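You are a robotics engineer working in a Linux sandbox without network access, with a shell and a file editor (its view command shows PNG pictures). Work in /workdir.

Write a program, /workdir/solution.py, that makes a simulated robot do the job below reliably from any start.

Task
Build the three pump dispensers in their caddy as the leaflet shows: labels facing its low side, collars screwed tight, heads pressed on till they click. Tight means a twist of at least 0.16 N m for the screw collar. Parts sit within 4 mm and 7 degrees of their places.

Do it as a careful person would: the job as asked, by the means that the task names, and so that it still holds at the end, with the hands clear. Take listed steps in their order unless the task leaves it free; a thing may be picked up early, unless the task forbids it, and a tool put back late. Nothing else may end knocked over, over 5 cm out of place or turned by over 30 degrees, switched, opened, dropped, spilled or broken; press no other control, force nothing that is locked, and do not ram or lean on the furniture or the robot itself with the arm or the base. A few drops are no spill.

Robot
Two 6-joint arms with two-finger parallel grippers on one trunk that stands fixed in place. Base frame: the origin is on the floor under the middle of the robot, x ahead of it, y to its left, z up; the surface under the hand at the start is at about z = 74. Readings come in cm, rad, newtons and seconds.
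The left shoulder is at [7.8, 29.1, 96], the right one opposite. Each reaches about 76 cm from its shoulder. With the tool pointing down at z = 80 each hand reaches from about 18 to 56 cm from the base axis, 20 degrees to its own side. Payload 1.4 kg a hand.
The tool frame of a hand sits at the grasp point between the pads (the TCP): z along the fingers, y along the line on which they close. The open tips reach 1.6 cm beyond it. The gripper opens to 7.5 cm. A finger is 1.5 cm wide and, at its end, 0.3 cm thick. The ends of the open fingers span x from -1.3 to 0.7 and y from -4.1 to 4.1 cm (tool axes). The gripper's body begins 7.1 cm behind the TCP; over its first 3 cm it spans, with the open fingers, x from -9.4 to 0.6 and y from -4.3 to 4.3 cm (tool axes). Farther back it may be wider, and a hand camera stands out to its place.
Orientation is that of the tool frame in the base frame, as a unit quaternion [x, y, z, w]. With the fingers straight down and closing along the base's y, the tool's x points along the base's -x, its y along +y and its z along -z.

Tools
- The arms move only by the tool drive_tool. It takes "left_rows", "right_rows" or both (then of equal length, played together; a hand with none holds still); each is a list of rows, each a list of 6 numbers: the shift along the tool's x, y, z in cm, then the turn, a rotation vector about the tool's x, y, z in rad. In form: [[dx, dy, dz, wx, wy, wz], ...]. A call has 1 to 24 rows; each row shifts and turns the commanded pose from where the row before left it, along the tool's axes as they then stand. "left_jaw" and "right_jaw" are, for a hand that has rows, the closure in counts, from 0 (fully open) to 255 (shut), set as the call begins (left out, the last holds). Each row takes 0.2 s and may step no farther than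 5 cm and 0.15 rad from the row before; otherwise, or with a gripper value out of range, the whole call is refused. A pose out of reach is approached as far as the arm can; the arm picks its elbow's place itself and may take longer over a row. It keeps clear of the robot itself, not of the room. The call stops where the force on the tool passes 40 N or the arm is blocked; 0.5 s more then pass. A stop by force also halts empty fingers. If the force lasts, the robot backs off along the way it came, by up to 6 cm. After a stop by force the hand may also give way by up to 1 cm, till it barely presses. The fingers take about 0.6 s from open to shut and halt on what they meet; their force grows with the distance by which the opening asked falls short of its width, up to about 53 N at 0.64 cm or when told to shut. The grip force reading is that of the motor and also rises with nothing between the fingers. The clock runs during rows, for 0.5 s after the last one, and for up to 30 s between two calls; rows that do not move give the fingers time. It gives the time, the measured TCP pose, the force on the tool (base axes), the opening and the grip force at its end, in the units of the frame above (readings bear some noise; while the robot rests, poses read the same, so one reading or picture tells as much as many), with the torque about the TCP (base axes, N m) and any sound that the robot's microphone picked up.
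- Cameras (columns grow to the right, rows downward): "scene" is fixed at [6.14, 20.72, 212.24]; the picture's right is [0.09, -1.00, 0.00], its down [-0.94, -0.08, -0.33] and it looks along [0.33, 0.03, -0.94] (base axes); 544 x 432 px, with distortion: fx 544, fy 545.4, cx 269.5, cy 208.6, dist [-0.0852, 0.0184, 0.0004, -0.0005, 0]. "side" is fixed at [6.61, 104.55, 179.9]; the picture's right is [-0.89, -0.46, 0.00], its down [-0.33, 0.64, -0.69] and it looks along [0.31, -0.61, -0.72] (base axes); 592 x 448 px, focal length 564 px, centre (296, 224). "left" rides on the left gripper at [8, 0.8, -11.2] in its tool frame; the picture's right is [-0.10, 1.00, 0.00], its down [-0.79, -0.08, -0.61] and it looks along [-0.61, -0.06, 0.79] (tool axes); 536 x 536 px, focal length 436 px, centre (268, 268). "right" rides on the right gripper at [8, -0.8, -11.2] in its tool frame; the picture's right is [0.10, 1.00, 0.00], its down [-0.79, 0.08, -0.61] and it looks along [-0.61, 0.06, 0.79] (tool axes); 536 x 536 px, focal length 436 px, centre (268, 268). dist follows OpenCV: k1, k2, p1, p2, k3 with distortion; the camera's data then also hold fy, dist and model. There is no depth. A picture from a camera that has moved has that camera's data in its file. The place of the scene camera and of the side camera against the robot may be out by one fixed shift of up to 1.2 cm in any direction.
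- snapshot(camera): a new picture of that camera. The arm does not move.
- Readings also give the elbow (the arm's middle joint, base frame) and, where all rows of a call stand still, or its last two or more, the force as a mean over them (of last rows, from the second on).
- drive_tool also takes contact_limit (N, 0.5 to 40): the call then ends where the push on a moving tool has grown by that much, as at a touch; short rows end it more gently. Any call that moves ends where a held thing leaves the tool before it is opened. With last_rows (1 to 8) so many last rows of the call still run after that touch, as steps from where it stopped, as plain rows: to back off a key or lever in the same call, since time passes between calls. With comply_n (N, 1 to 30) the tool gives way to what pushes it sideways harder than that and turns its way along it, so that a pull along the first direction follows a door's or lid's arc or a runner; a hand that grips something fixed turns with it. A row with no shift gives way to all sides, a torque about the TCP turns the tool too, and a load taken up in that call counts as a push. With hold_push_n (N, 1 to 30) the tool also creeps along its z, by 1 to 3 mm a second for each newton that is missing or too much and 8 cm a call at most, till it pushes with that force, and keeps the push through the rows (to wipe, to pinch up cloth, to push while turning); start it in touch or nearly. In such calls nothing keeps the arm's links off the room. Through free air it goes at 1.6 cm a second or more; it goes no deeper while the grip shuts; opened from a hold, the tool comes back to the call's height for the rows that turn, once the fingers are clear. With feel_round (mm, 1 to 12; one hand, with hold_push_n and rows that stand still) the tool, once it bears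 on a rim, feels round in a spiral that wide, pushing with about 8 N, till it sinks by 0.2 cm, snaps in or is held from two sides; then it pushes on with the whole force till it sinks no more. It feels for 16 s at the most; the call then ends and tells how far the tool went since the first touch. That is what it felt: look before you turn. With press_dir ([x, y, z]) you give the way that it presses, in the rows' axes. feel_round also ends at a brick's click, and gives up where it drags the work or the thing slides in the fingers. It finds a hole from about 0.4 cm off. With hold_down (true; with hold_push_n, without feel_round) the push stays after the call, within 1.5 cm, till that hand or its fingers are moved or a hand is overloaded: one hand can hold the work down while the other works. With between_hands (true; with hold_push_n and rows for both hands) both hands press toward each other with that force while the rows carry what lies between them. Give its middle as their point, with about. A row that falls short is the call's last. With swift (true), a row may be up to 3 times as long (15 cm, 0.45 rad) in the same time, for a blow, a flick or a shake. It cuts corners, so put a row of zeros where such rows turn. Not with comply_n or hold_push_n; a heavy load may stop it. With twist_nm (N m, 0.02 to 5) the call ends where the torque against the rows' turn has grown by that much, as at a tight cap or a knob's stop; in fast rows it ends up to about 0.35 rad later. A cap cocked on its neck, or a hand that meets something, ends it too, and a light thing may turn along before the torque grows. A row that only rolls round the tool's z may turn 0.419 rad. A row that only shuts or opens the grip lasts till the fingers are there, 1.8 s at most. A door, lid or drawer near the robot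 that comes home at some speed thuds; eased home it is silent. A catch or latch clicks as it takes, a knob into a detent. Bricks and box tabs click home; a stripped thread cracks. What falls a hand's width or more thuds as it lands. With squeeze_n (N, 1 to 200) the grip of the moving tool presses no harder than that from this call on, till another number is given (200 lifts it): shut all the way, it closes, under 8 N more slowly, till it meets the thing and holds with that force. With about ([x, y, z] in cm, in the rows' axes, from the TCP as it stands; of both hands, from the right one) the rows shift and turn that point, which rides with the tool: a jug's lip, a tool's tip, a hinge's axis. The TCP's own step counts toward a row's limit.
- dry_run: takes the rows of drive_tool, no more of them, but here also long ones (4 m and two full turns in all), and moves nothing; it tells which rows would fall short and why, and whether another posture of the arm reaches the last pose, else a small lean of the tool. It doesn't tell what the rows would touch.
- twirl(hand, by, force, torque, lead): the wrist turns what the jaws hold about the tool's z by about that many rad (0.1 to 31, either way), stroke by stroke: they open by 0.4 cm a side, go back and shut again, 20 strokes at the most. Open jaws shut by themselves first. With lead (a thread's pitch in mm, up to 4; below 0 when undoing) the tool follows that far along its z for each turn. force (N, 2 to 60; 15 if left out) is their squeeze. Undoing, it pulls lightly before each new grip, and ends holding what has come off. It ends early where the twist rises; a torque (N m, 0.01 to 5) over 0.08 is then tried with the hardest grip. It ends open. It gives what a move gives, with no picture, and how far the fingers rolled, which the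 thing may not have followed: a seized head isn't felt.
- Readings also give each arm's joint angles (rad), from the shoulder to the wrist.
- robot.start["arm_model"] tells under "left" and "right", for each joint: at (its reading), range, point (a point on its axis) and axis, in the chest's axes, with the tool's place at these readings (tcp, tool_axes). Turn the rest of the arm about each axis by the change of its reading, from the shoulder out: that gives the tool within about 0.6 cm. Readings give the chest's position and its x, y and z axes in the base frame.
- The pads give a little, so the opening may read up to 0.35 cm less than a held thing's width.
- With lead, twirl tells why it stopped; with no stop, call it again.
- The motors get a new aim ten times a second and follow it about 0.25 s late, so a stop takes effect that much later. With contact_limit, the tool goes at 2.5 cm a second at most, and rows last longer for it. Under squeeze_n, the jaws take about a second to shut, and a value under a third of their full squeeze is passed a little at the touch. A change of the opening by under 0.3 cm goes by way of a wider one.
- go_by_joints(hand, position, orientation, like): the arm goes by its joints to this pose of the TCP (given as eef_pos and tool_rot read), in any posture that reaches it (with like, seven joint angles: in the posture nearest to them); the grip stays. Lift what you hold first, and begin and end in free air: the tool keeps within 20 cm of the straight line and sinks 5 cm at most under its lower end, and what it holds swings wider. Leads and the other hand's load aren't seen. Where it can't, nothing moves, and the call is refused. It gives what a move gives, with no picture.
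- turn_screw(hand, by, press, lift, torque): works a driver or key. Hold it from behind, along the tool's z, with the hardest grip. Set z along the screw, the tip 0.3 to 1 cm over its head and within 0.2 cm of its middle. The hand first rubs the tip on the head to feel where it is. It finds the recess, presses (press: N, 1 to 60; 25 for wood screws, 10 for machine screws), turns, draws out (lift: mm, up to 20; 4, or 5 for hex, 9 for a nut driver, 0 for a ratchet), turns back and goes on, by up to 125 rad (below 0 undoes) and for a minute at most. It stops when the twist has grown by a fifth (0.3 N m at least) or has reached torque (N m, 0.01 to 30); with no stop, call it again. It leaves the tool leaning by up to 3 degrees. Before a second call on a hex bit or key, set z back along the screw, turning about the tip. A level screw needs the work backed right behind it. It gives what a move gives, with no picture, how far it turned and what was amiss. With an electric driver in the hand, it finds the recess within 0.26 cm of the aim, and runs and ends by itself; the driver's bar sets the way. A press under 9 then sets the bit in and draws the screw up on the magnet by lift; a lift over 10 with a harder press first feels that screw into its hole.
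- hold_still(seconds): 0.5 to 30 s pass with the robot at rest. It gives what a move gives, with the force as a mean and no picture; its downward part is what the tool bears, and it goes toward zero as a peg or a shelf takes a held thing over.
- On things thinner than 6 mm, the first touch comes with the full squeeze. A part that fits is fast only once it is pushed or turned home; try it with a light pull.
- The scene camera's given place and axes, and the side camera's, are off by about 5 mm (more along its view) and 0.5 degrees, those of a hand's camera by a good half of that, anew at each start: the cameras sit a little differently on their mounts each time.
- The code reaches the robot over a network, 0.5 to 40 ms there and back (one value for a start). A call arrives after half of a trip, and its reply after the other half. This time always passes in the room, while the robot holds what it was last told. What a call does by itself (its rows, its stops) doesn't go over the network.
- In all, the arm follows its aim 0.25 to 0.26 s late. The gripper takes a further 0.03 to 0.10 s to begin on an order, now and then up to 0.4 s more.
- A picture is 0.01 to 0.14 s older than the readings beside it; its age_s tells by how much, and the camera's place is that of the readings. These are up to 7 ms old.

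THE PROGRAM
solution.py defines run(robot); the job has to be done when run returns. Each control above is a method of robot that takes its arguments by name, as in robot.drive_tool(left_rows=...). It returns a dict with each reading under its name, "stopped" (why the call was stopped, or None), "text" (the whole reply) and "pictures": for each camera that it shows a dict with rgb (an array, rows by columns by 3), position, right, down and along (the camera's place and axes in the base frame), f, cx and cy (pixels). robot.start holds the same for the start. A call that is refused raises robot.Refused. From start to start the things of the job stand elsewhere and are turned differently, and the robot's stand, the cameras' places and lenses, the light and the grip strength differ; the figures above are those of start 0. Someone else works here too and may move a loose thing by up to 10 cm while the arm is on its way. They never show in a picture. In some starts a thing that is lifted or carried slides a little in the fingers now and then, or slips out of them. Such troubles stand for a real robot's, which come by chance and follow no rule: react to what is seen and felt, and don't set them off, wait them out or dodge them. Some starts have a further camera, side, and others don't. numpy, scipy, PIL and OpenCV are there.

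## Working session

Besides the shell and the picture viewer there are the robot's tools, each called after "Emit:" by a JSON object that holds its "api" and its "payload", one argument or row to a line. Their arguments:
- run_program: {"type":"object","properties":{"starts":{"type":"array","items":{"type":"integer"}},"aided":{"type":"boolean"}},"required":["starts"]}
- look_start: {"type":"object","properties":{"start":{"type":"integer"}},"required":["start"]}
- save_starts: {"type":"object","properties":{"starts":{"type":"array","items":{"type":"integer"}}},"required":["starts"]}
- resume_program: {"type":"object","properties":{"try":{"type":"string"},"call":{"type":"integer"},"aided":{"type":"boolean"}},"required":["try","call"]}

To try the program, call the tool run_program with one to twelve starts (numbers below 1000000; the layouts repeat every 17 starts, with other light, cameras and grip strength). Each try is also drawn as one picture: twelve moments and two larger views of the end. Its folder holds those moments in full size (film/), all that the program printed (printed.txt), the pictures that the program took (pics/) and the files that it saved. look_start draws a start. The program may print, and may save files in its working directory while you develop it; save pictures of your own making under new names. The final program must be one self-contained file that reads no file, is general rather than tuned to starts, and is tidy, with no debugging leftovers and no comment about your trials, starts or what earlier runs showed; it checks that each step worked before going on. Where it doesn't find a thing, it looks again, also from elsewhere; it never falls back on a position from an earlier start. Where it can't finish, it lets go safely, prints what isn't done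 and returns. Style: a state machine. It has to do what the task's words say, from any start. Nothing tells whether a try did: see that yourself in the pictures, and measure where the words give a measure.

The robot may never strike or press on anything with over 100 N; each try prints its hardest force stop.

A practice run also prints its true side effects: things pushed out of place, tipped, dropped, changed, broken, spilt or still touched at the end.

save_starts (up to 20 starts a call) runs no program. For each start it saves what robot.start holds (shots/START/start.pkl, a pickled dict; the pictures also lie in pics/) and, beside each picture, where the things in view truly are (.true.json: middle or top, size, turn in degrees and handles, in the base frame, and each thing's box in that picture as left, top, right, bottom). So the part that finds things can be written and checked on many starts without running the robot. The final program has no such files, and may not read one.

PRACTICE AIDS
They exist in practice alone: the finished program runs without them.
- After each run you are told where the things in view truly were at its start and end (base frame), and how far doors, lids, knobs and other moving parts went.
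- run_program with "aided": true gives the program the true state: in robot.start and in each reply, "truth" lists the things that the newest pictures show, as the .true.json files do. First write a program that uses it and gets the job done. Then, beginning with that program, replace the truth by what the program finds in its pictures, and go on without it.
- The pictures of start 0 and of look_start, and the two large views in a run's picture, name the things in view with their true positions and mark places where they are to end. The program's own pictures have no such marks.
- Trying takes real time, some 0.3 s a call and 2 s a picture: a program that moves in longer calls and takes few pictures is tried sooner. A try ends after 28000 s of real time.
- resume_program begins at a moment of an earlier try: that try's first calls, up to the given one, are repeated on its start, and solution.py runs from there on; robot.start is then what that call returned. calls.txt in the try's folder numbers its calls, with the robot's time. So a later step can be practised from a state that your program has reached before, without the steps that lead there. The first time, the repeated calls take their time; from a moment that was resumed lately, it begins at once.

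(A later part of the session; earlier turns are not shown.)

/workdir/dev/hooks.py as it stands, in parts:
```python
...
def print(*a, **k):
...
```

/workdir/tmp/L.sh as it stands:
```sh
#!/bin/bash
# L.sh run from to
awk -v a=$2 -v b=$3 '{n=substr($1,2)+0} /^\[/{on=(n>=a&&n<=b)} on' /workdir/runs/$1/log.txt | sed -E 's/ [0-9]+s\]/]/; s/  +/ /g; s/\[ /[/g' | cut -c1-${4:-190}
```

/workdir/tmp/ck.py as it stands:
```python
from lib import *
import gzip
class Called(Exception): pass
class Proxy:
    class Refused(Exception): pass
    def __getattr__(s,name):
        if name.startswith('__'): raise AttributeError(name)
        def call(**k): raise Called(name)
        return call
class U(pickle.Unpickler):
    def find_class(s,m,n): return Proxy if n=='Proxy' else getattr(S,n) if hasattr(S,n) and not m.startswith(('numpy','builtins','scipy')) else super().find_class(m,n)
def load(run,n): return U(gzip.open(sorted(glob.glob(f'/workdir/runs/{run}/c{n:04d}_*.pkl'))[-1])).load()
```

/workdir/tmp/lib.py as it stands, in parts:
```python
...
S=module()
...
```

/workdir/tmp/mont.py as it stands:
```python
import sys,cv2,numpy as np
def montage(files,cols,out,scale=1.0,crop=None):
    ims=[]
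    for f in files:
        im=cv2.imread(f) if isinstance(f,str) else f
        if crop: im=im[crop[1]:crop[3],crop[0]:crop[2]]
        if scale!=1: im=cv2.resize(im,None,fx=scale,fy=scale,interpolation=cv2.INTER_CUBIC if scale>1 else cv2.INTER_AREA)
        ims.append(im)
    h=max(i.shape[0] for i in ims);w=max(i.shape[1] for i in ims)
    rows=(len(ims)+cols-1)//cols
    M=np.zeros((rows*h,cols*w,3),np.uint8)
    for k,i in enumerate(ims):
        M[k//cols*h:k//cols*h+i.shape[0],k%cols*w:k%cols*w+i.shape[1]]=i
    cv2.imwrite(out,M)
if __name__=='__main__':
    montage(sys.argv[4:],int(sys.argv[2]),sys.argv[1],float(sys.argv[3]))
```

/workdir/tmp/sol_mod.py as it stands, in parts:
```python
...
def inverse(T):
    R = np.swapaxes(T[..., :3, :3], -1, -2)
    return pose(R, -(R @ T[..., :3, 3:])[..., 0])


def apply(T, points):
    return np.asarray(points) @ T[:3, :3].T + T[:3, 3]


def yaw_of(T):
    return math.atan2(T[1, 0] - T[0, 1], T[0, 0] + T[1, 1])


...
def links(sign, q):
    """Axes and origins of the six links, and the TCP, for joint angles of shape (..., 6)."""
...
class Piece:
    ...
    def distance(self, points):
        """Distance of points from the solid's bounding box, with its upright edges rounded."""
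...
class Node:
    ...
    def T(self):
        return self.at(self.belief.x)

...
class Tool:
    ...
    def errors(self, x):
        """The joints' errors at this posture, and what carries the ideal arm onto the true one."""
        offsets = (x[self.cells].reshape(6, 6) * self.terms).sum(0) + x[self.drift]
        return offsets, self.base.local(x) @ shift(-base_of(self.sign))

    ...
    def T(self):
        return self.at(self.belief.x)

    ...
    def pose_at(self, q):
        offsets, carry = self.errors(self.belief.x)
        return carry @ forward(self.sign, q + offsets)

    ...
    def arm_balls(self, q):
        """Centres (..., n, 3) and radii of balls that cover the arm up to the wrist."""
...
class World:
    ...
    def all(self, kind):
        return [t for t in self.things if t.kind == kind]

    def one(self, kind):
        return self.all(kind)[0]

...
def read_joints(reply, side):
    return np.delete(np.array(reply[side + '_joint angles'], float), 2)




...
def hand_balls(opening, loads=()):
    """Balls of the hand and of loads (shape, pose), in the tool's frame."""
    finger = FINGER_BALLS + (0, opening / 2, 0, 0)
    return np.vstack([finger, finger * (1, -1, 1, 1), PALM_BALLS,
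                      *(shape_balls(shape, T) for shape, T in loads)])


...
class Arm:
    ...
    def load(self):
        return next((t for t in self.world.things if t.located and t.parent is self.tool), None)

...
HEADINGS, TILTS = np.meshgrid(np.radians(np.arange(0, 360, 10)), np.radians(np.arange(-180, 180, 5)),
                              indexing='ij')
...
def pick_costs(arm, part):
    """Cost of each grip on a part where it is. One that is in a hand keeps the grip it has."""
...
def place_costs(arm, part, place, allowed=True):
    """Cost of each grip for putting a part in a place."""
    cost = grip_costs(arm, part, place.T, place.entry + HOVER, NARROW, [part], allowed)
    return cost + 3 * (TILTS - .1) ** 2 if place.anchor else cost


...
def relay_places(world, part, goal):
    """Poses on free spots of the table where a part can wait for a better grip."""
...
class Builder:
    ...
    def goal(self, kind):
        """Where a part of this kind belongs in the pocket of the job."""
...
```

```bash
cd /workdir; cat runs/01[4-7]*/log.txt | grep TEXT | sed -E 's/^\[[0-9]+ [0-9]+s\] TEXT //; s/[0-9.]+/N/g; s/left|right/S/g' | cut -c1-330 | sort | uniq -c | sort -rn | head -20; python - <<'E'
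import pickle
f=open('/workdir/runs/017_start27/rec.pkl','rb');pickle.load(f);n=0
try:
    while 1:
        name,k,r=pickle.load(f);n+=1
        if 'out of reach' in r['text']: print(n,[l for l in r['text'].split('\n') if 'reach' in l],r['stopped'])
except EOFError: pass
E
```

```text
     28 None ['heard: snap']
      8 None ['heard: thud']
      6 stopped in row N (S hand): the force on the tool passed its limit at N N (the readings are from after the stop); the commanded pose is now the measured one ['stopped in row N (S hand): the force on the tool passed its limit at N N (the readings are from after the stop); the commanded pose is now the measured one']
      6 stopped in row N (S hand): the arm was blocked; the commanded pose is now the measured one ['the S wrist leant on something, up to N N', 'stopped in row N (S hand): the arm was blocked; the commanded pose is now the measured one']
      6 None ['the S wrist leant on something, up to N N']
      4 stopped in row N (S hand): the held thing S the tool; the commanded pose is now the measured one ['stopped in row N (S hand): the held thing S the tool; the commanded pose is now the measured one']
      4 stopped in row N (S hand): the arm was blocked (hand on something outside); the commanded pose is now the measured one ['stopped in row N (S hand): the arm was blocked (hand on something outside); the commanded pose is now the measured one']
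      1 stopped in row N (S hand): the held thing S the tool; the commanded pose is now the measured one ['heard: thud', 'stopped in row N (S hand): the held thing S the tool; the commanded pose is now the measured one']
      1 stopped in row N (S hand): the arm was blocked; the commanded pose is now the measured one ['stopped in row N (S hand): the arm was blocked; the commanded pose is now the measured one']
      1 stopped in row N (S hand): the arm was blocked (hand on something outside); the commanded pose is now the measured one ['the S wrist leant on something, up to N N', 'stopped in row N (S hand): the arm was blocked (hand on something outside); the commanded pose is now the measured one']
      1 stopped in row N (S hand): the arm was blocked (forearm on something outside); the commanded pose is now the measured one ['the S wrist leant on something, up to N N', 'stopped in row N (S hand): the arm was blocked (forearm on something outside); the commanded pose is now the measured one']
      1 stopped (S hand): the force on the tool passed its limit at N N (the readings are from after the stop); the commanded pose is now the measured one ['stopped (S hand): the force on the tool passed its limit at N N (the readings are from after the stop); the commanded pose is now the measured one']
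      1 None ['heard: thud, thud, thud, thud']
      1 None ['heard: thud, thud, thud']
24 ["left hand out of reach, approached as far as the arm can: row 1 (row 1: the arm would meet the robot's body; short by 0.4 cm and 0.017 rad)"] None
25 ["left hand out of reach, approached as far as the arm can: row 2 (row 2: the arm would meet the robot's body; short by 1.1 cm and 0.017 rad)"] None
26 ["left hand out of reach, approached as far as the arm can: row 2 (row 2: the arm would meet the robot's body; short by 0.5 cm and 0.0 rad)"] None
28 ["left hand out of reach, approached as far as the arm can: row 6 (row 6: the arm would meet the robot's body; short by 0.6 cm and 0.0 rad)"] None
29 ["left hand out of reach, approached as far as the arm can: row 2 (row 2: the arm would meet the robot's body; short by 2.0 cm and 0.017 rad)"] None
30 ["left hand out of reach, approached as far as the arm can: row 2 (row 2: the arm would meet the robot's body; short by 0.7 cm and 0.0 rad)"] None
31 ["left hand out of reach, approached as far as the arm can: row 2 (row 2: the arm would meet the robot's body; short by 1.7 cm and 0.017 rad)"] None
32 ["left hand out of reach, approached as far as the arm can: row 2 (row 2: the arm would meet the robot's body; short by 1.4 cm and 0.017 rad)"] None
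33 ["left hand out of reach, approached as far as the arm can: row 2 (row 2: the arm would meet the robot's body; short by 0.4 cm and 0.0 rad)"] None
35 ['left hand out of reach, approached as far as the arm can: row 3 (row 3: joint 4 at its end (1 is at the shoulder); short by 3.2 cm and 0.017 rad)'] None
37 ['left hand out of reach, approached as far as the arm can: row 1 (row 1: joint 4 at its end (1 is at the shoulder); short by 3.4 cm and 0.017 rad)'] None
41 ['left hand out of reach, approached as far as the arm can: row 1 (row 1: joint 4 at its end (1 is at the shoulder); short by 3.8 cm and 0.035 rad)'] None
43 ['left hand out of reach, approached as far as the arm can: row 1 (row 1: joint 4 at its end (1 is at the shoulder); short by 4.3 cm and 0.035 rad)'] None
44 ['left hand out of reach, approached as far as the arm can: row 1 (row 1: joint 4 at its end (1 is at the shoulder); short by 3.6 cm and 0.035 rad)'] None
45 ['left hand out of reach, approached as far as the arm can: row 1 (row 1: joint 4 at its end (1 is at the shoulder); short by 3.0 cm and 0.017 rad)'] None
47 ['left hand out of reach, approached as far as the arm can: row 1 (row 1: joint 4 at its end (1 is at the shoulder); short by 3.3 cm and 0.035 rad)'] None
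49 ['left hand out of reach, approached as far as the arm can: row 2 (row 2: joint 4 at its end (1 is at the shoulder); short by 1.9 cm and 0.017 rad)'] None
50 ['left hand out of reach, approached as far as the arm can: row 1 (row 1: joint 4 at its end (1 is at the shoulder); short by 2.9 cm and 0.035 rad)'] None
51 ['left hand out of reach, approached as far as the arm can: row 1 (row 1: joint 4 at its end (1 is at the shoulder); short by 3.1 cm and 0.035 rad)'] None
52 ['left hand out of reach, approached as far as the arm can: row 1 (row 1: joint 4 at its end (1 is at the shoulder); short by 2.9 cm and 0.035 rad)'] None
53 ['left hand out of reach, approached as far as the arm can: row 1 (row 1: joint 4 at its end (1 is at the shoulder); short by 2.9 cm and 0.035 rad)'] None
55 ['left hand out of reach, approached as far as the arm can: row 1 (row 1: joint 4 at its end (1 is at the shoulder); short by 4.2 cm and 0.035 rad)'] None
57 ["left hand out of reach, approached as far as the arm can: row 14 (row 14: the arm would meet the robot's body; short by 0.3 cm and 0.0 rad)"] None
63 ["left hand out of reach, approached as far as the arm can: row 2 (row 2: the arm would meet the robot's body; short by 1.2 cm and 0.0 rad)"] None
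64 ["left hand out of reach, approached as far as the arm can: row 1 (row 1: the arm would meet the robot's body; short by 1.5 cm and 0.017 rad)"] None
65 ["left hand out of reach, approached as far as the arm can: row 1 (row 1: the arm would meet the robot's body; short by 1.6 cm and 0.052 rad)"] None
67 ["left hand out of reach, approached as far as the arm can: row 5 (row 5: the arm would meet the robot's body; short by 0.6 cm and 0.0 rad)"] None
68 ["left hand out of reach, approached as far as the arm can: row 2 (row 2: the arm would meet the robot's body; short by 2.0 cm and 0.017 rad)"] None
74 ['left hand out of reach, approached as far as the arm can: row 3 (row 3: joint 4 at its end (1 is at the shoulder); short by 4.0 cm and 0.035 rad)'] None
76 ['left hand out of reach, approached as far as the arm can: row 1 (row 1: joint 4 at its end (1 is at the shoulder); short by 4.5 cm and 0.07 rad)'] None
80 ['left hand out of reach, approached as far as the arm can: row 1 (row 1: joint 4 at its end (1 is at the shoulder); short by 3.1 cm and 0.052 rad)'] None
82 ['left hand out of reach, approached as far as the arm can: row 1 (row 1: joint 4 at its end (1 is at the shoulder); short by 3.3 cm and 0.052 rad)'] None
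83 ['left hand out of reach, approached as far as the arm can: row 1 (row 1: joint 4 at its end (1 is at the shoulder); short by 3.4 cm and 0.052 rad)'] None
84 ['left hand out of reach, approached as far as the arm can: row 1 (row 1: joint 4 at its end (1 is at the shoulder); short by 2.3 cm and 0.035 rad)'] None
86 ['left hand out of reach, approached as far as the arm can: row 1 (row 1: joint 4 at its end (1 is at the shoulder); short by 3.9 cm and 0.07 rad)'] None
88 ['left hand out of reach, approached as far as the arm can: row 2 (row 2: joint 4 at its end (1 is at the shoulder); short by 3.5 cm and 0.035 rad)'] None
89 ['left hand out of reach, approached as far as the arm can: row 1 (row 1: joint 4 at its end (1 is at the shoulder); short by 2.4 cm and 0.052 rad)'] None
90 ['left hand out of reach, approached as far as the arm can: row 1 (row 1: joint 4 at its end (1 is at the shoulder); short by 2.5 cm and 0.052 rad)'] None
91 ['left hand out of reach, approached as far as the arm can: row 1 (row 1: joint 4 at its end (1 is at the shoulder); short by 2.4 cm and 0.052 rad)'] None
92 ['left hand out of reach, approached as far as the arm can: row 1 (row 1: joint 4 at its end (1 is at the shoulder); short by 2.3 cm and 0.035 rad)'] None
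94 ['left hand out of reach, approached as far as the arm can: row 1 (row 1: joint 4 at its end (1 is at the shoulder); short by 3.2 cm and 0.052 rad)'] None
96 ["left hand out of reach, approached as far as the arm can: row 8 (row 8: the arm would meet the robot's body; short by 0.4 cm and 0.0 rad)"] None
102 ["left hand out of reach, approached as far as the arm can: row 6 (row 6: the arm would meet the robot's body; short by 1.4 cm and 0.017 rad)"] None
106 ['left hand out of reach, approached as far as the arm can: row 2 (row 2: joint 4 at its end (1 is at the shoulder); short by 1.5 cm and 0.035 rad)'] None
107 ['left hand out of reach, approached as far as the arm can: row 1 (row 1: joint 4 at its end (1 is at the shoulder); short by 3.4 cm and 0.07 rad)'] None
108 ['left hand out of reach, approached as far as the arm can: row 1 (row 1: joint 4 at its end (1 is at the shoulder); short by 2.2 cm and 0.07 rad)'] None
109 ['left hand out of reach, approached as far as the arm can: row 1 (row 1: joint 4 at its end (1 is at the shoulder); short by 2.2 cm and 0.07 rad)'] None
110 ['left hand out of reach, approached as far as the arm can: row 1 (row 1: joint 4 at its end (1 is at the shoulder); short by 2.2 cm and 0.07 rad)'] None
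111 ['left hand out of reach, approached as far as the arm can: row 1 (row 1: joint 4 at its end (1 is at the shoulder); short by 2.2 cm and 0.07 rad)'] None
113 ['left hand out of reach, approached as far as the arm can: row 1 (row 1: joint 4 at its end (1 is at the shoulder); short by 2.7 cm and 0.07 rad)'] None
115 ["left hand out of reach, approached as far as the arm can: row 7 (row 7: the arm would meet the robot's body; short by 0.7 cm and 0.017 rad)"] None
121 ['left hand out of reach, approached as far as the arm can: row 2 (row 2: joint 4 at its end (1 is at the shoulder); short by 0.4 cm and 0.017 rad)'] None
122 ['left hand out of reach, approached as far as the arm can: row 1 (row 1: joint 4 at its end (1 is at the shoulder); short by 3.2 cm and 0.087 rad)'] None
123 ['left hand out of reach, approached as far as the arm can: row 1 (row 1: joint 4 at its end (1 is at the shoulder); short by 2.5 cm and 0.087 rad)'] None
125 ['left hand out of reach, approached as far as the arm can: row 1 (row 1: joint 4 at its end (1 is at the shoulder); short by 3.9 cm and 0.14 rad)'] None
127 ['left hand out of reach, approached as far as the arm can: row 1 (row 1: joint 4 at its end (1 is at the shoulder); short by 1.1 cm and 0.035 rad)'] None
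128 ['left hand out of reach, approached as far as the arm can: row 1 (row 1: joint 4 at its end (1 is at the shoulder); short by 2.3 cm and 0.087 rad)'] None
129 ['left hand out of reach, approached as far as the arm can: row 1 (row 1: joint 4 at its end (1 is at the shoulder); short by 2.3 cm and 0.087 rad)'] None
130 ['left hand out of reach, approached as far as the arm can: row 1 (row 1: joint 4 at its end (1 is at the shoulder); short by 2.3 cm and 0.087 rad)'] None
131 ['left hand out of reach, approached as far as the arm can: row 1 (row 1: joint 4 at its end (1 is at the shoulder); short by 2.3 cm and 0.087 rad)'] None
133 ['left hand out of reach, approached as far as the arm can: row 1 (row 1: joint 4 at its end (1 is at the shoulder); short by 3.1 cm and 0.087 rad)'] None
135 ["left hand out of reach, approached as far as the arm can: row 7 (row 7: the arm would meet the robot's body; short by 0.9 cm and 0.035 rad)"] None
141 ['left hand out of reach, approached as far as the arm can: row 3 (row 3: joint 4 at its end (1 is at the shoulder); short by 1.4 cm and 0.07 rad)'] None
142 ['left hand out of reach, approached as far as the arm can: row 1 (row 1: joint 4 at its end (1 is at the shoulder); short by 2.7 cm and 0.105 rad)'] None
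143 ['left hand out of reach, approached as far as the arm can: row 1 (row 1: joint 4 at its end (1 is at the shoulder); short by 2.8 cm and 0.105 rad)'] None
145 ['left hand out of reach, approached as far as the arm can: row 1 (row 1: joint 4 at its end (1 is at the shoulder); short by 2.7 cm and 0.105 rad)'] None
147 ['left hand out of reach, approached as far as the arm can: row 2 (row 2: joint 4 at its end (1 is at the shoulder); short by 2.4 cm and 0.087 rad)'] None
148 ['left hand out of reach, approached as far as the arm can: row 1 (row 1: joint 4 at its end (1 is at the shoulder); short by 2.7 cm and 0.122 rad)'] None
149 ['left hand out of reach, approached as far as the arm can: row 1 (row 1: joint 4 at its end (1 is at the shoulder); short by 2.9 cm and 0.122 rad)'] None
150 ['left hand out of reach, approached as far as the arm can: row 1 (row 1: joint 4 at its end (1 is at the shoulder); short by 3.0 cm and 0.122 rad)'] None
151 ['left hand out of reach, approached as far as the arm can: row 1 (row 1: joint 4 at its end (1 is at the shoulder); short by 3.0 cm and 0.122 rad)'] None
153 ['left hand out of reach, approached as far as the arm can: row 1 (row 1: joint 4 at its end (1 is at the shoulder); short by 2.9 cm and 0.105 rad)'] None
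155 ["left hand out of reach, approached as far as the arm can: row 8 (row 8: the arm would meet the robot's body; short by 0.3 cm and 0.017 rad)"] None
159 ['left hand out of reach, approached as far as the arm can: row 3 (row 3: joint 4 at its end (1 is at the shoulder); short by 0.7 cm and 0.035 rad)'] None
161 ['left hand out of reach, approached as far as the arm can: row 1 (row 1: joint 4 at its end (1 is at the shoulder); short by 4.6 cm and 0.122 rad)'] None
187 ["left hand out of reach, approached as far as the arm can: row 3 (row 3: the arm would meet the robot's body; short by 0.4 cm and 0.035 rad)"] None
209 ['left hand out of reach, approached as far as the arm can: row 2 (row 2: joint 4 at its end (1 is at the shoulder); short by 1.9 cm and 0.07 rad)'] None
212 ['left hand out of reach, approached as far as the arm can: row 2 (row 2: joint 4 at its end (1 is at the shoulder); short by 1.6 cm and 0.14 rad)'] None
213 ['left hand out of reach, approached as far as the arm can: row 1 (row 1: joint 4 at its end (1 is at the shoulder); short by 1.1 cm and 0.035 rad)'] None
215 ['left hand out of reach, approached as far as the arm can: row 1 (row 1: joint 4 at its end (1 is at the shoulder); short by 4.1 cm and 0.07 rad)'] None
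216 ['left hand out of reach, approached as far as the arm can: row 1 (row 1: joint 4 at its end (1 is at the shoulder); short by 2.2 cm and 0.052 rad)'] None
217 ['left hand out of reach, approached as far as the arm can: row 1 (row 1: joint 4 at its end (1 is at the shoulder); short by 2.2 cm and 0.087 rad)'] None
220 ['right hand out of reach, approached as far as the arm can: row 8 (row 8: the arm would meet the other arm; short by 0.8 cm and 0.017 rad)'] None
```

```bash
cd /workdir; grep -E "PRINT|TEXT" runs/017_start17/log.txt | cut -c1-250 | head -24;  tmp/L.sh 017_start17 470 530 | grep -vE "jaws|true" | head -50
```

```text
[512 1819s] PRINT collar of the blue bottle: a pose is out of reach of the right arm
[514 1821s] PRINT collar of the blue bottle: a pose is out of reach of the right arm
[522 1852s] PRINT collar of the blue bottle: a pose is out of reach of the right arm
[537 1899s] TEXT stopped in row 11 (right hand): the arm was blocked (forearm on something outside); the commanded pose is now the measured one ['the right wrist leant on something, up to 25 N', 'stopped in row 11 (right hand): the arm was blocked (f
[550 1935s] TEXT None ['the right wrist leant on something, up to 5 N']
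[551 1936s] TEXT None ['the right wrist leant on something, up to 5 N']
[552 1937s] TEXT None ['the right wrist leant on something, up to 5 N']
[554 1941s] TEXT stopped in row 10 (right hand): the arm was blocked; the commanded pose is now the measured one ['the right wrist leant on something, up to 31 N', 'stopped in row 10 (right hand): the arm was blocked; the commanded pose is now the me
[572 2005s] PRINT collar of the blue bottle: the collar is no longer where it was
[589 2055s] TEXT stopped in row 8 (right hand): the arm was blocked; the commanded pose is now the measured one ['the right wrist leant on something, up to 27 N', 'stopped in row 8 (right hand): the arm was blocked; the commanded pose is now the meas
[602 2092s] TEXT None ['the right wrist leant on something, up to 18 N']
[621 2144s] TEXT stopped in row 23 (right hand): the arm was blocked; the commanded pose is now the measured one ['the right wrist leant on something, up to 18 N', 'stopped in row 23 (right hand): the arm was blocked; the commanded pose is now the me
[630 2175s] TEXT None ['the right wrist leant on something, up to 8 N']
[640 2190s] TEXT stopped in row 22 (right hand): the arm was blocked; the commanded pose is now the measured one ['the right wrist leant on something, up to 17 N', 'stopped in row 22 (right hand): the arm was blocked; the commanded pose is now the me
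[649 2219s] TEXT None ['the right wrist leant on something, up to 7 N']
[652 2224s] PRINT collar of the blue bottle: the collar is no longer where it was
[667 2263s] TEXT stopped in row 8 (right hand): the arm was blocked; the commanded pose is now the measured one ['the right wrist leant on something, up to 29 N', 'stopped in row 8 (right hand): the arm was blocked; the commanded pose is now the meas
[668 2264s] TEXT stopped in row 1 (right hand): the arm was blocked; the commanded pose is now the measured one ['the right wrist leant on something, up to 11 N', 'stopped in row 1 (right hand): the arm was blocked; the commanded pose is now the meas
[685 2303s] TEXT stopped in row 21 (right hand): the arm was blocked (hand on something outside); the commanded pose is now the measured one ['the right wrist leant on something, up to 28 N', 'stopped in row 21 (right hand): the arm was blocked (hand
[703 2370s] PRINT collar of the blue bottle: the collar is no longer where it was
[743 2478s] TEXT None ['heard: snap']
[778 2612s] TEXT None ['heard: snap']
[784 2632s] PRINT Not done: collar of the blue bottle, head of the blue bottle.
[471] look left 0.5s fin0.93 fin1.00 gre0.81 blu1.00 cad0.99 bro0.99 col0.95 pum1.00
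[474] settle 3 calls err 0.88 [0.02 0.05 0.12]
[477] st F [-0.8, 0.2, -2.4] M [0.04, -0.03, 0.02] lag [0 -10 -12 13 7 -28] open 3.07 off 0.04 -0.35 turned 7.89
[477] == swing_back collar of the brown bottle 
[481] look left 0.6s fin0.95 fin1.00 gre0.78 blu1.00 cad0.97 bro0.93 col0.97 pum1.00
[482] settle 1 calls err 0.62 [-0.06 -0.01 0.08]
[484] st F [-0.7, -0.4, 4.2] M [0.03, -0.02, 0.06] lag [1 36 29 8 -4 -30] open 3.08 off 0.04 -0.48 turned 10.58
[485] st F [-0.7, -0.3, 16.0] M [0.12, -0.09, 0.04] lag [1 83 60 6 -9 -28] open 3.08 off 0.04 -0.53 turned 11.66
[486] st F [0.0, -1.8, 15.6] M [0.04, -0.09, 0.04] lag [1 85 60 5 -13 -27] open 3.08 off 0.04 -0.53 turned 11.81
[487] st F [0.3, -1.2, 16.4] M [0.07, -0.1, 0.03] lag [2 85 60 5 -14 -24] open 3.08 off 0.04 -0.54 turned 11.95
[488] st F [-0.6, -1.1, 17.2] M [0.05, -0.08, 0.06] lag [1 85 60 5 -15 -24] open 3.08 off 0.04 -0.55 turned 12.09
[489] st F [-0.4, -0.2, 17.5] M [0.05, -0.08, 0.06] lag [2 85 60 5 -17 -23] open 3.08 off 0.04 -0.55 turned 12.23
[490] st F [0.0, -0.4, 17.5] M [0.0, -0.03, 0.03] lag [2 85 60 6 -21 -29] open 3.08 off 0.04 -0.56 turned 12.37
[491] st F [0.5, -0.1, 18.7] M [0.03, 0.0, 0.06] lag [2 84 62 7 -21 -25] open 3.08 off 0.04 -0.57 turned 12.51
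[492] st F [0.1, -0.1, 18.0] M [-0.01, -0.04, 0.1] lag [2 84 62 7 -23 -30] open 3.08 off 0.04 -0.57 turned 12.65
[493] st F [-0.9, -0.3, 17.2] M [0.03, -0.06, 0.28] lag [2 84 62 9 -24 -42] open 3.08 off 0.04 -0.57 turned 12.79
[494] st F [-1.0, -0.9, 15.4] M [-0.01, 0.01, 0.35] lag [3 84 61 9 -23 -50] open 3.08 off 0.04 -0.57 turned 12.91
[494] == square collar of the brown bottle ('left', array([0.17, 1.05, -1.57]))
[496] look left 0.9s fin0.98 fin1.00 cad0.73 bro0.83 rac0.98 col0.94 hea0.99 pum1.00 pum0.91 pum1.00
[496] == centre collar of the brown bottle 
[498] settle 2 calls err 1.10 [-0.01 -0.04 -0.23]
[499] look left 0.5s cad0.92 bro0.85 col0.92 hea0.92 hea1.00 pum0.95
[499] settle 0 calls err 0.76 [0.01 -0.05 0.07]
[499] == release collar of the brown bottle 
[503] look left 0.7s fin0.96 fin1.00 blu0.93 cad0.90 bro0.84 rac0.98 col0.88 hea0.97 pum0.98
[503] == verify collar of the brown bottle 
[503] == choose collar of the brown bottle 
[504] look scene 0.4s col0.48
[505] look side 0.3s 
[505] == approach collar of the blue bottle right cost 6.77 tilt -54 [73.49 -4.13 73.99] RELAY [70.73 -12.7 73.99] 
[512] look right 0.2s col0.98
[512] == drag collar of the blue bottle 
[512] PRINT collar of the blue bottle: a pose is out of reach of the right arm
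[512] == recover collar of the blue bottle 
[514] PRINT collar of the blue bottle: a pose is out of reach of the right arm
[514] == recover collar of the blue bottle 
[514] == choose collar of the blue bottle 
[515] look scene 0.5s 
[516] look side 0.4s 
[516] == approach collar of the blue bottle right cost 9.92 tilt -54 [73.56 -4.13 73.99] RELAY [70.79 -12.7 73.99] 
[519] look right 0.2s col0.77
[519] == drag collar of the blue bottle 
[521] settle 1 calls err 0.67 [0.02 -0.21 -0.17]
[522] look right 0.2s col0.80
[522] PRINT collar of the blue bottle: a pose is out of reach of the right arm
[522] == recover collar of the blue bottle 
[525] == choose collar of the blue bottle 
[526] look scene 0.5s 
[527] look side 0.5s 
[527] == approach collar of the blue bottle right cost 26.58 tilt 62 [73.58 -4.08 73.99] RELAY [69.3 -1.51 73.99] 
```

```bash
cd /workdir; export OMP_NUM_THREADS=1 OPENBLAS_NUM_THREADS=1; cat > tmp/t_lean.py <<'E'
import ck
from lib import *
run='017_start17'
f=open('/workdir/runs/%s/rec.pkl'%run,'rb');pickle.load(f);R={};n=0
try:
    while 1: n+=1;x=pickle.load(f);R[n]=x[2]
except EOFError: pass
cs=sorted(int(os.path.basename(p)[1:5]) for p in glob.glob(f'/workdir/runs/{run}/c0*.pkl')) if (os:=__import__('os')) else 0
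for n in (535,537,538,549,550,551,552,554,589,602,621,630,640,649,667,685):
    b=ck.load(run,max(c for c in cs if c<=n));a=b.arms[1];w=b.world
    q=S.read_joints(R[n],'right');cen,rad=a.tool.arm_balls(q);T=a.tool.pose_at(q);h=S.hand_balls(0)
    C=np.vstack([cen,S.apply(T,h[:,:3])]);r=np.r_[rad,h[:,3]]
    o=[(C[2:,2]-74-r[2:]).min(),'table',(C[:,2]-74-r).argmin()];best=[]
    for t in w.things:
        if t.located:
            g=np.min([p.distance(S.apply(S.inverse(t.T),C)) for p in t.shape.blocks],0)-r;best.append((round(g.min(),2),t.kind,int(g.argmin())))
    Rl,p=S.links(1,q+a.tool.errors(w.belief.x)[0]);rk=w.one('rack')
    print(n,'leant' in R[n]['text'],q,'tab',np.round((C[:,2]-74-r)[9:13],1),np.round((C[:,2]-74-r)[45:].min(),1),sorted(best)[:3],'p3',p[3],'p4',p[4])
print(rk.p,S.yaw_of(rk.T),w.one('leaflet').p)
E
python tmp/t_lean.py; ls runs/017_start17/o05[3-6]*
```

```text
535 False [ 0.32  1.63  0.32  0.16  1.31 -1.14] tab [15.  13.1 14.6 16. ] 2.4 [(np.float64(0.65), 'collar', 13), (np.float64(1.14), 'rack', 10), (np.float64(7.39), 'leaflet', 44)] p3 [ 56.4  -12.66  90.54] p4 [ 62.5  -10.56  86.91]
537 True [ 0.33  1.52  0.53  0.02  1.32 -1.12] tab [15.4 13.1 14.8 16.1] 2.6 [(np.float64(1.1), 'collar', 13), (np.float64(1.12), 'rack', 10), (np.float64(7.63), 'leaflet', 28)] p3 [ 55.86 -12.67  90.52] p4 [ 62.05 -10.52  87.08]
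538 False [ 0.33  1.43  0.55  0.08  1.32 -1.13] tab [19.5 17.4 19.3 20.5] 7.0 [(np.float64(5.44), 'rack', 10), (np.float64(5.61), 'collar', 13), (np.float64(8.62), 'leaflet', 21)] p3 [ 56.08 -12.66  94.84] p4 [ 62.3  -10.5   91.46]
549 False [ 0.38  1.6   0.32  0.3   1.35 -1.95] tab [16.  14.1 14.6 16.4] 4.1 [(np.float64(2.12), 'collar', 15), (np.float64(2.16), 'rack', 10), (np.float64(5.78), 'leaflet', 40)] p3 [55.52 -9.99 91.76] p4 [61.1  -7.74 87.44]
550 True [ 0.38  1.6   0.35  0.29  1.36 -1.94] tab [15.6 13.7 14.  15.9] 3.6 [(np.float64(1.32), 'collar', 15), (np.float64(1.7), 'rack', 10), (np.float64(5.68), 'leaflet', 40)] p3 [ 55.45 -10.02  91.29] p4 [60.97 -7.79 86.9 ]
551 True [ 0.38  1.58  0.4   0.27  1.36 -1.94] tab [15.7 13.7 14.  15.9] 3.6 [(np.float64(1.33), 'collar', 15), (np.float64(1.73), 'rack', 10), (np.float64(5.73), 'leaflet', 40)] p3 [ 55.38 -10.05  91.32] p4 [60.91 -7.82 86.94]
552 True [ 0.38  1.57  0.41  0.26  1.36 -1.94] tab [15.7 13.7 13.9 15.9] 3.5 [(np.float64(1.25), 'collar', 15), (np.float64(1.69), 'rack', 10), (np.float64(5.73), 'leaflet', 40)] p3 [ 55.36 -10.06  91.28] p4 [60.88 -7.83 86.88]
554 True [ 0.37  1.48  0.55  0.09  1.36 -1.94] tab [17.  14.8 16.2 17.6] 5.9 [(np.float64(2.82), 'rack', 10), (np.float64(4.94), 'collar', 15), (np.float64(5.98), 'leaflet', 37)] p3 [ 55.14 -10.43  92.42] p4 [61.12 -8.05 88.77]
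589 True [ 0.33  1.48  0.58  0.09  1.21 -1.81] tab [16.6 14.3 15.6 17.1] 5.9 [(np.float64(2.36), 'rack', 10), (np.float64(3.65), 'collar', 15), (np.float64(7.13), 'leaflet', 37)] p3 [ 55.8 -12.7  91.6] p4 [ 61.78 -10.62  87.78]
602 True [ 0.23  1.26  1.17 -0.15  1.2  -1.82] tab [14.9 11.5 11.5 13.6] 1.7 [(np.float64(-0.39), 'rack', 47), (np.float64(5.17), 'collar', 31), (np.float64(11.79), 'head', 47)] p3 [ 52.42 -19.    88.93] p4 [ 58.02 -17.67  84.28]
621 True [ 0.27  1.24  1.1  -0.19  1.25 -1.79] tab [17.2 14.1 15.4 16.8] 5.6 [(np.float64(0.94), 'rack', 54), (np.float64(4.17), 'collar', 15), (np.float64(12.27), 'leaflet', 44)] p3 [ 53.07 -16.67  91.52] p4 [ 59.19 -14.93  87.74]
630 True [ 0.36  1.5   0.55  0.18  1.3  -1.76] tab [16.  13.8 14.1 16. ] 4.3 [(np.float64(0.82), 'collar', 13), (np.float64(1.79), 'rack', 10), (np.float64(6.67), 'leaflet', 40)] p3 [ 55.53 -11.52  91.33] p4 [61.14 -9.43 86.97]
640 True [ 0.26  1.26  1.07 -0.13  1.23 -1.8 ] tab [16.4 13.3 14.  15.8] 4.3 [(np.float64(1.07), 'rack', 54), (np.float64(3.43), 'collar', 15), (np.float64(12.37), 'leaflet', 44)] p3 [ 53.57 -17.39  90.92] p4 [ 59.51 -15.82  86.79]
649 True [ 0.36  1.5   0.53  0.25  1.32 -1.86] tab [16.6 14.5 14.5 16.6] 4.3 [(np.float64(1.18), 'collar', 13), (np.float64(2.29), 'rack', 54), (np.float64(6.4), 'leaflet', 40)] p3 [ 55.56 -11.07  92.27] p4 [61.01 -8.99 87.73]
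667 True [ 0.35  1.47  0.57  0.04  1.31 -1.65] tab [17.1 14.9 16.8 18. ] 7.3 [(np.float64(2.97), 'rack', 10), (np.float64(5.25), 'collar', 14), (np.float64(6.77), 'leaflet', 40)] p3 [ 55.67 -11.75  92.77] p4 [61.86 -9.47 89.41]
685 True [ 0.28  1.24  1.08 -0.18  1.25 -1.8 ] tab [17.1 14.  15.3 16.7] 5.6 [(np.float64(1.03), 'rack', 54), (np.float64(3.91), 'collar', 15), (np.float64(11.89), 'leaflet', 44)] p3 [ 53.29 -16.51  91.69] p4 [ 59.43 -14.76  87.94]
[55.47 -2.45 74.  ] 1.572392489585777 [69. 27. 74.]
runs/017_start17/o0530_right.jpg
runs/017_start17/o0534_right.jpg
runs/017_start17/o0536_right.jpg
runs/017_start17/o0539_right.jpg
runs/017_start17/o0540_scene.jpg
runs/017_start17/o0541_side.jpg
runs/017_start17/o0545_right.jpg
runs/017_start17/o0548_right.jpg
runs/017_start17/o0553_right.jpg
runs/017_start17/o0556_right.jpg
runs/017_start17/o0557_scene.jpg
runs/017_start17/o0558_side.jpg
runs/017_start17/o0562_right.jpg
runs/017_start17/o0563_scene.jpg
runs/017_start17/o0564_side.jpg
runs/017_start17/o0567_right.jpg
```

```bash
cd /workdir; tmp/L.sh 017_start29 150 200 170 | grep -vE "jaws|settle" | head -42; echo ...; tmp/L.sh 017_start29 325 359 170 | grep -vE "jaws|settle" | head -50
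```

```text
[151] look left 0.2s fin0.97 fin0.99 sea1.00
[151] seal true [43.3 53.8 74.6] yaw -68.0 tilt 0 err [0.02 -0.14 0.04] dyaw 0.0 lean 0.0 Q1.00/1.00 
[151] == grasp seal of the green bottle 
[153] look left 0.1s fin1.00 fin1.00 sea1.00
[153] seal true [43.3 53.8 74.6] yaw -68.0 tilt 0 err [0.03 -0.14 0.03] dyaw 0.0 lean 0.0 Q1.00/1.00 
[157] look left 0.1s sea1.00
[157] seal true [43.3 53.8 76.7] yaw -72.0 tilt 4 err [0.07 -0.06 -0.03] dyaw 0.0 lean 0.2 Q1.00/0.66 inhand [-0.07 0.02 -0.01] [-0. 0. -0.]
[157] == align seal of the green bottle 
[158] TEXT stopped in row 14 (left hand): the held thing left the tool; the commanded pose is now the measured one ['heard: thud', 'stopped in row 14 (left hand): the hel
[158] Traceback (most recent call last):
 File "solution.py", line 1932, in step
 self.state = self.state()
 ~~~~~~~~~~^^
 File "solution.py", line 2273, in align
 arm.travel(arm.postures(self.carried_to(place.entry + HOVER)))
 ~~~~~~~~~~^^^^^^^^^^^^^^^^^^^^^^^^^^^^^^^^^^^^^^^^^^^^^^^^^^^^
 File "solution.py", line 1522, in travel
 self.follow(path)
 ~~~~~~~~~~~^^^^^^
 File "solution.py", line 1468, in follow
 stopped = self.command(aims)
 File "solution.py", line 1449, in command
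 raise Slip('the %s slipped out of the %s hand' % (load.kind, self.side))
<run_path>.Slip: the seal slipped out of the left hand

[158] PRINT seal of the green bottle: the seal slipped out of the left hand
[158] seal true [50.1 34.2 74.6] yaw -19.0 tilt 180 err [3.83 -5.69 17.62] dyaw -0.0 lean 7.6
[158] == slipped seal of the green bottle 
[158] == recover seal of the green bottle 
[158] == choose seal of the green bottle 
[159] look scene 1.1s pum0.42 pum0.49 MISS pump
[160] STAND from None seal true [50.1 34.2 74.6] yaw -19.0 tilt 180 err [-0.19 -0.01 0.02] dyaw 0.0 lean 180.0
[160] look side 1.4s MISS seal
[163] look left 0.2s sea1.00 cad1.00 hea0.75
[163] == choose seal of the green bottle 
[164] look scene 1.0s pum0.37 pum0.44 MISS pump
[165] look side 0.3s sea0.36 pum0.48
[165] == approach seal of the green bottle left cost 0.59 tilt 15 [27.32 -4.26 73.98] 
[169] look left 0.2s fin1.00 fin0.90 sea1.00 col1.00
[169] seal true [27.5 -4.2 74.6] yaw 51.0 tilt 0 err [-0.2 -0.12 0.02] dyaw 0.0 lean 0.0 Q1.00/1.00 
[169] == grasp seal of the green bottle 
[171] look left 0.2s fin1.00 fin1.00 sea1.00 col0.94
...
[325] look left 0.1s sea1.00 cad0.76
[325] seal true [26.6 48.1 74.6] yaw -14.0 tilt 180 err [-0.12 0. -0.02] dyaw -0.0 lean 179.3 Q1.00/1.00 
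[326] st F [2.3, -1.9, 2.3] M [-0.03, -0.01, 0.01] lag [-13 26 -13 1 27 -25] open 0.0 off 4.97 0.00 
[328] look left 0.3s blu0.97 sea1.00 cad0.85
[328] seal true [22.7 50.3 74.6] yaw -14.0 tilt 180 err [-0.06 -0.04 -0.02] dyaw 0.0 lean 179.3 Q1.00/1.00 
[328] == choose seal of the blue bottle 
[329] look scene 1.0s pum0.44 pum0.44 MISS seal
[330] look side 0.5s 
[330] == approach seal of the blue bottle left cost 1.21 tilt 123 [22.63 50.28 75.22] RELAY [18.34 52.86 75.22] 
[333] look left 0.2s blu0.91 sea1.00 cad0.83
[333] seal true [22.7 50.3 74.6] yaw -14.0 tilt 180 err [-0.14 -0.03 -0.02] dyaw 0.0 lean 179.3 Q1.00/1.00 
[333] == drag seal of the blue bottle 
[335] look left 0.1s sea1.00 cad0.84
[335] seal true [22.7 50.3 74.6] yaw -14.0 tilt 180 err [-0.13 -0.03 -0.02] dyaw 0.0 lean 179.3 Q1.00/1.00 
[338] look left 0.1s sea1.00 cad0.72
[338] seal true [22.7 50.3 74.6] yaw -14.0 tilt 180 err [-0.13 -0.03 -0.02] dyaw 0.0 lean 179.3 Q1.00/1.00 
[339] st F [1.4, -1.4, 2.4] M [0.01, 0.02, 0.02] lag [-13 32 -23 0 31 -30] open 0.0 off 4.95 -0.00 
[341] look left 0.1s sea1.00 cad0.78
[341] seal true [19. 52.1 74.6] yaw -13.0 tilt 180 err [-0.03 -0.03 -0.02] dyaw -0.0 lean 179.3 Q1.00/1.00 
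[341] == choose seal of the blue bottle 
[342] look scene 0.9s pum0.48 pum0.44 MISS seal
[343] look side 0.5s 
[343] == approach seal of the blue bottle left cost 1.21 tilt 123 [18.96 52.09 75.22] RELAY [14.67 54.67 75.22] 
[346] look left 0.2s blu0.97 sea1.00 cad0.82
[346] seal true [19. 52.1 74.6] yaw -13.0 tilt 180 err [-0.08 0.03 -0.02] dyaw -0.0 lean 179.3 Q1.00/1.00 
[346] == drag seal of the blue bottle 
[348] look left 0.1s sea1.00 cad0.75
[348] seal true [19. 52.1 74.6] yaw -13.0 tilt 180 err [-0.09 0.03 -0.02] dyaw 0.0 lean 179.3 Q1.00/1.00 
[350] look left 0.1s sea1.00 cad0.66
[350] seal true [19. 52.1 74.6] yaw -13.0 tilt 180 err [-0.09 0.03 -0.02] dyaw 0.0 lean 179.3 Q1.00/1.00 
[351] TEXT None ['heard: thud']
[351] st F [-0.4, -1.0, -0.2] M [-0.03, -0.01, 0.03] lag [-7 32 -21 2 14 -17] open 0.0 off 4.94 -0.00 
[352] TEXT None ['heard: thud, thud, thud']
[353] look left 0.5s cad0.68 MISS seal
[353] seal true [49.3 22.9 87.2] yaw 153.0 tilt 0 err [-34.88 31.7 -12.62] dyaw -0.0 lean 179.3 Q-1.00/1.00 
[353] == choose seal of the blue bottle 
[354] look scene 1.0s pum0.48 pum0.49 MISS seal MISS seal
[355] look side 0.5s 
[357] look left 0.1s MISS seal
[359] look left 0.6s MISS seal
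[359] PRINT seal of the blue bottle: got no clear view of the seal
[359] seal true [49.3 22.9 87.2] yaw 153.0 tilt 0 err [-34.88 31.7 -12.62] dyaw -0.0 lean 179.3
[359] == recover seal of the blue bottle 
[359] == choose seal of the blue bottle 
```

```bash
cd /workdir; tmp/L.sh 017_start29 200 325 170 | grep -E "== (approach|drag|set_down)|PRINT|STAND" | head -30; echo; tmp/L.sh 017_start19 250 345 170 | grep -E "== (approach|drag|set_down|slipped|verify)|PRINT|STAND|true.*pump|look (scene|side)" | head -50
```

```text
[200] == approach seal of the brown bottle left cost 0.57 tilt 10 [29.54 31.72 73.96] 
[230] == approach seal of the blue bottle left cost 1.74 tilt -141 [49.93 34.19 75.26] RELAY [49.78 39.19 75.26] 
[233] == drag seal of the blue bottle 
[242] == approach seal of the blue bottle left cost 1.23 tilt 123 [49.47 38.17 75.22] RELAY [45.19 40.75 75.22] 
[245] == drag seal of the blue bottle 
[255] == approach seal of the blue bottle left cost 1.23 tilt 124 [45.25 40.3 75.22] RELAY [40.26 40.01 75.22] 
[258] == drag seal of the blue bottle 
[267] == approach seal of the blue bottle left cost 1.22 tilt 123 [40.87 39.91 75.22] RELAY [36.58 42.49 75.22] 
[270] == drag seal of the blue bottle 
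[279] == approach seal of the blue bottle left cost 1.23 tilt 123 [37.1 41.86 75.21] RELAY [32.39 43.54 75.21] 
[282] == drag seal of the blue bottle 
[292] == approach seal of the blue bottle left cost 1.23 tilt 123 [33.17 43.01 75.21] RELAY [29.49 46.39 75.21] 
[295] == drag seal of the blue bottle 
[304] == approach seal of the blue bottle left cost 1.23 tilt 123 [29.93 45.48 75.21] RELAY [26.24 48.86 75.21] 
[307] == drag seal of the blue bottle 
[317] == approach seal of the blue bottle left cost 1.21 tilt 123 [26.51 48.09 75.22] RELAY [22.22 50.67 75.22] 
[320] == drag seal of the blue bottle 

[258] PRINT pump of the brown bottle: the pump slipped out of the right hand
[258] == slipped pump of the brown bottle 
[262] look scene 3.4s 
[263] look side 3.9s 
[263] == approach pump of the brown bottle right cost 2.28 tilt 50 [55.56 -18. 86.01] 
[287] PRINT pump of the brown bottle: it missed its way in
[317] == verify pump of the brown bottle 
[318] look scene 4.5s 
[319] look side 2.6s 
```

```bash
cd /workdir; export OMP_NUM_THREADS=1 OPENBLAS_NUM_THREADS=1; tmp/L.sh 017_start19 240 262 170 | grep -vE "^ |^Trace|^<run|jaws|settle" | head -24; python - <<'E'
import sys;sys.path.insert(0,'tmp')
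import pickle
f=open('/workdir/runs/017_start19/rec.pkl','rb');pickle.load(f);n=0
try:
    while 1:
        name,k,r=pickle.load(f);n+=1
        if n in (262,319,400,480,800) and 'truth' in r: print(n,[(t['centre'],t.get('tilt')) for t in r['truth'] if t['name']=='pump'])
except EOFError: pass
E
ls runs/017_start19/o026[0-3]* runs/017_start19/o03[2-3]*; python tmp/mont.py tmp/m.png 2 1.3 runs/017_start19/o0262_scene.jpg runs/017_start19/o0263_side.jpg
```

```text
[242] look left 0.3s fin0.94 fin0.96 gre0.85 pum0.84
[242] pump true [51. 17. 84.3] yaw -29.0 tilt 0 err [0.49 0.08 0.05] dyaw -0.0 lean 0.4 Q0.84/0.78 
[242] green true [50.9 16.9 81.3] yaw -89.0 tilt 0 err [0.6 0.15 0.02] dyaw 1.1 lean 0.2
[242] == verify pump of the green bottle 
[242] == choose pump of the green bottle 
[243] look scene 0.5s blu0.48
[244] look side 0.5s 
[244] == approach pump of the brown bottle right cost 2.28 tilt 50 [55.51 -23.99 86.01] 
[250] look right 0.4s fin1.00 fin1.00 rac1.00 pum0.80 pum0.74
[250] pump true [55. -24. 82.4] yaw -90.0 tilt 0 err [0.53 0. 0.01] dyaw -0.0 lean 0.1 Q0.80/1.28 
[250] == grasp pump of the brown bottle 
[252] look right 0.4s fin1.00 fin1.00 rac1.00 pum0.94 pum0.88
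[252] pump true [55. -24. 82.4] yaw -90.0 tilt 0 err [0.51 0.01 0. ] dyaw 0.0 lean 0.1 Q0.94/1.59 
[258] TEXT stopped in row 12 (right hand): the held thing left the tool; the commanded pose is now the measured one ['stopped in row 12 (right hand): the held thing left 
[258] Traceback (most recent call last):

[258] PRINT pump of the brown bottle: the pump slipped out of the right hand
[258] pump true [55. -24. 82.4] yaw -102.0 tilt 0 err [0.45 -0.11 12.16] dyaw -0.0 lean 0.0
[258] == slipped pump of the brown bottle 
[258] == recover pump of the brown bottle 
[261] == choose pump of the brown bottle 
[262] look scene 3.4s 
262 [([51.0, 17.0, 84.3], 0), ([55.0, -18.0, 82.4], 0), ([55.0, -24.0, 82.4], 0)]
319 [([51.0, 17.0, 84.3], 0), ([51.1, 8.8, 84.3], 0), ([55.0, -24.0, 82.4], 0)]
400 [([51.0, 17.0, 84.3], 0), ([51.1, 8.8, 84.3], 0), ([55.0, -24.0, 82.4], 0)]
480 [([51.0, 17.0, 84.3], 0), ([51.1, 8.8, 84.3], 0), ([55.0, -24.0, 82.4], 0)]
800 [([51.0, 16.9, 84.3], 0), ([51.0, 9.1, 84.3], 0), ([55.0, -24.1, 82.4], 0)]
runs/017_start19/o0262_scene.jpg
runs/017_start19/o0263_side.jpg
runs/017_start19/o0321_right.jpg
runs/017_start19/o0323_right.jpg
runs/017_start19/o0325_right.jpg
runs/017_start19/o0327_right.jpg
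runs/017_start19/o0329_right.jpg
runs/017_start19/o0331_right.jpg
runs/017_start19/o0333_right.jpg
runs/017_start19/o0335_right.jpg
runs/017_start19/o0337_right.jpg
runs/017_start19/o0339_right.jpg
```

View /workdir/tmp/m.png

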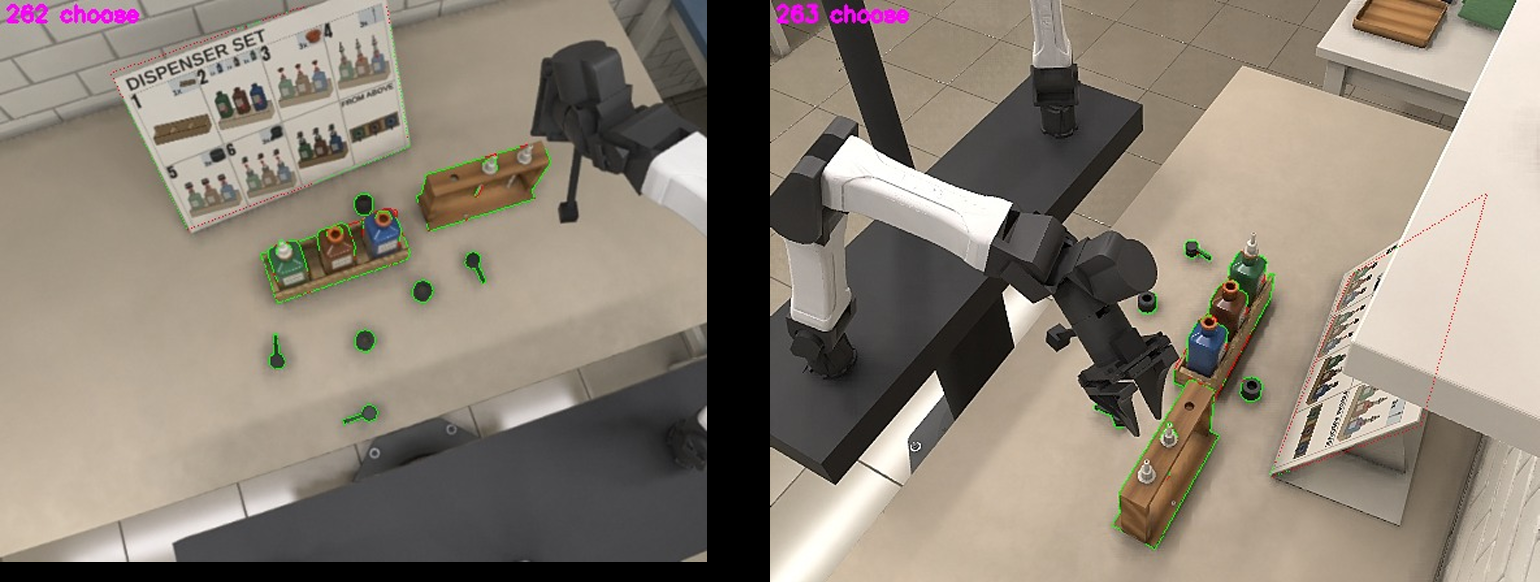

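```bash
cd /workdir; export OMP_NUM_THREADS=1 OPENBLAS_NUM_THREADS=1; cat > tmp/t_up.py <<'E'
import ck
from lib import *
b=ck.load('017_start29',228 if glob.glob('/workdir/runs/017_start29/c0228*') else 230);w=b.world
t=[t for t in w.all('seal') if not t.fitted][0];print(t.T)
for a in b.arms:
    c=S.pick_costs(a,t);ok=np.isfinite(c).any(0);print(a.side,'pick tilts',np.degrees(S.TILTS[0][ok]).round())
    P=S.relay_places(w,t,b.goal('seal'));print(len(P),np.unique([np.round(p.T[:2,3]) for p in P[::12]],axis=0).tolist())
    ok=np.any([np.isfinite(S.place_costs(a,t,p)).any(0) for p in P],0);print(' place tilts',np.degrees(S.TILTS[0][ok]).round())
E
python tmp/t_up.py
```

```text
[[ 0.53  0.85 -0.   49.16]
 [-0.85  0.53  0.01 22.76]
 [ 0.01 -0.    1.   86.61]
 [ 0.    0.    0.    1.  ]]
left pick tilts [-55. -50. -45. -40. -35. -30. -25. -20. -15. -10.  -5.   0.   5.  10.  15.  20.  25.  30.  35.  40.  45.  50.  55.  60.  65.  70.  75.  80.  85.  90.]
6 [[42.0, 44.0]]
 place tilts [-35. -30. -25. -20. -15. -10.  -5.   0.   5.  10.  15.  20.  25.  30.  35.  40.  45.]
right pick tilts [50. 55. 60. 65. 70. 75. 80. 85. 90. 95.]
6 [[42.0, 44.0]]
 place tilts [-35. -30. -25. -20. -15. -10.  -5.   0.   5.  10.  15.  20.  25.  30.  35.  40.  45.]
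```

```bash
cd /workdir; export OMP_NUM_THREADS=1 OPENBLAS_NUM_THREADS=1; sed -i "s/^t=.*/t=b.plan.part;print(t.T)/; s/^b=ck.load.*/b=ck.load('017_start29',233);w=b.world/" tmp/t_up.py; python tmp/t_up.py
```

```text
[[-1.    0.02  0.01 49.92]
 [ 0.02  1.    0.01 34.17]
 [-0.01  0.01 -1.   75.25]
 [ 0.    0.    0.    1.  ]]
left pick tilts []
72 [[23.0, 0.0], [23.0, 10.0], [31.0, -6.0], [31.0, 42.0], [35.0, 52.0], [41.0, 44.0]]
 place tilts [-105. -100.  -95.  -90.  -85.  -80.  -75.  -70.  -65.  -60.  -55.  -50.  -45.  -40.  -35.  -30.  -25.   35.   40.   45.   50.   55.   60.   65.   70.   75.   80.   85.   90.   95.  100.  105.  110.
  115.]
right pick tilts []
72 [[23.0, 0.0], [23.0, 10.0], [31.0, -6.0], [31.0, 42.0], [35.0, 52.0], [41.0, 44.0]]
 place tilts [-105. -100.  -95.  -90.  -85.  -80.  -75.  -70.  -65.  -60.  -55.  -50.  -45.  -40.  -35.  -30.  -25.   35.   40.   45.   50.   55.   60.   65.   70.   75.   80.   85.   90.   95.  100.  105.  110.
  115.]
```

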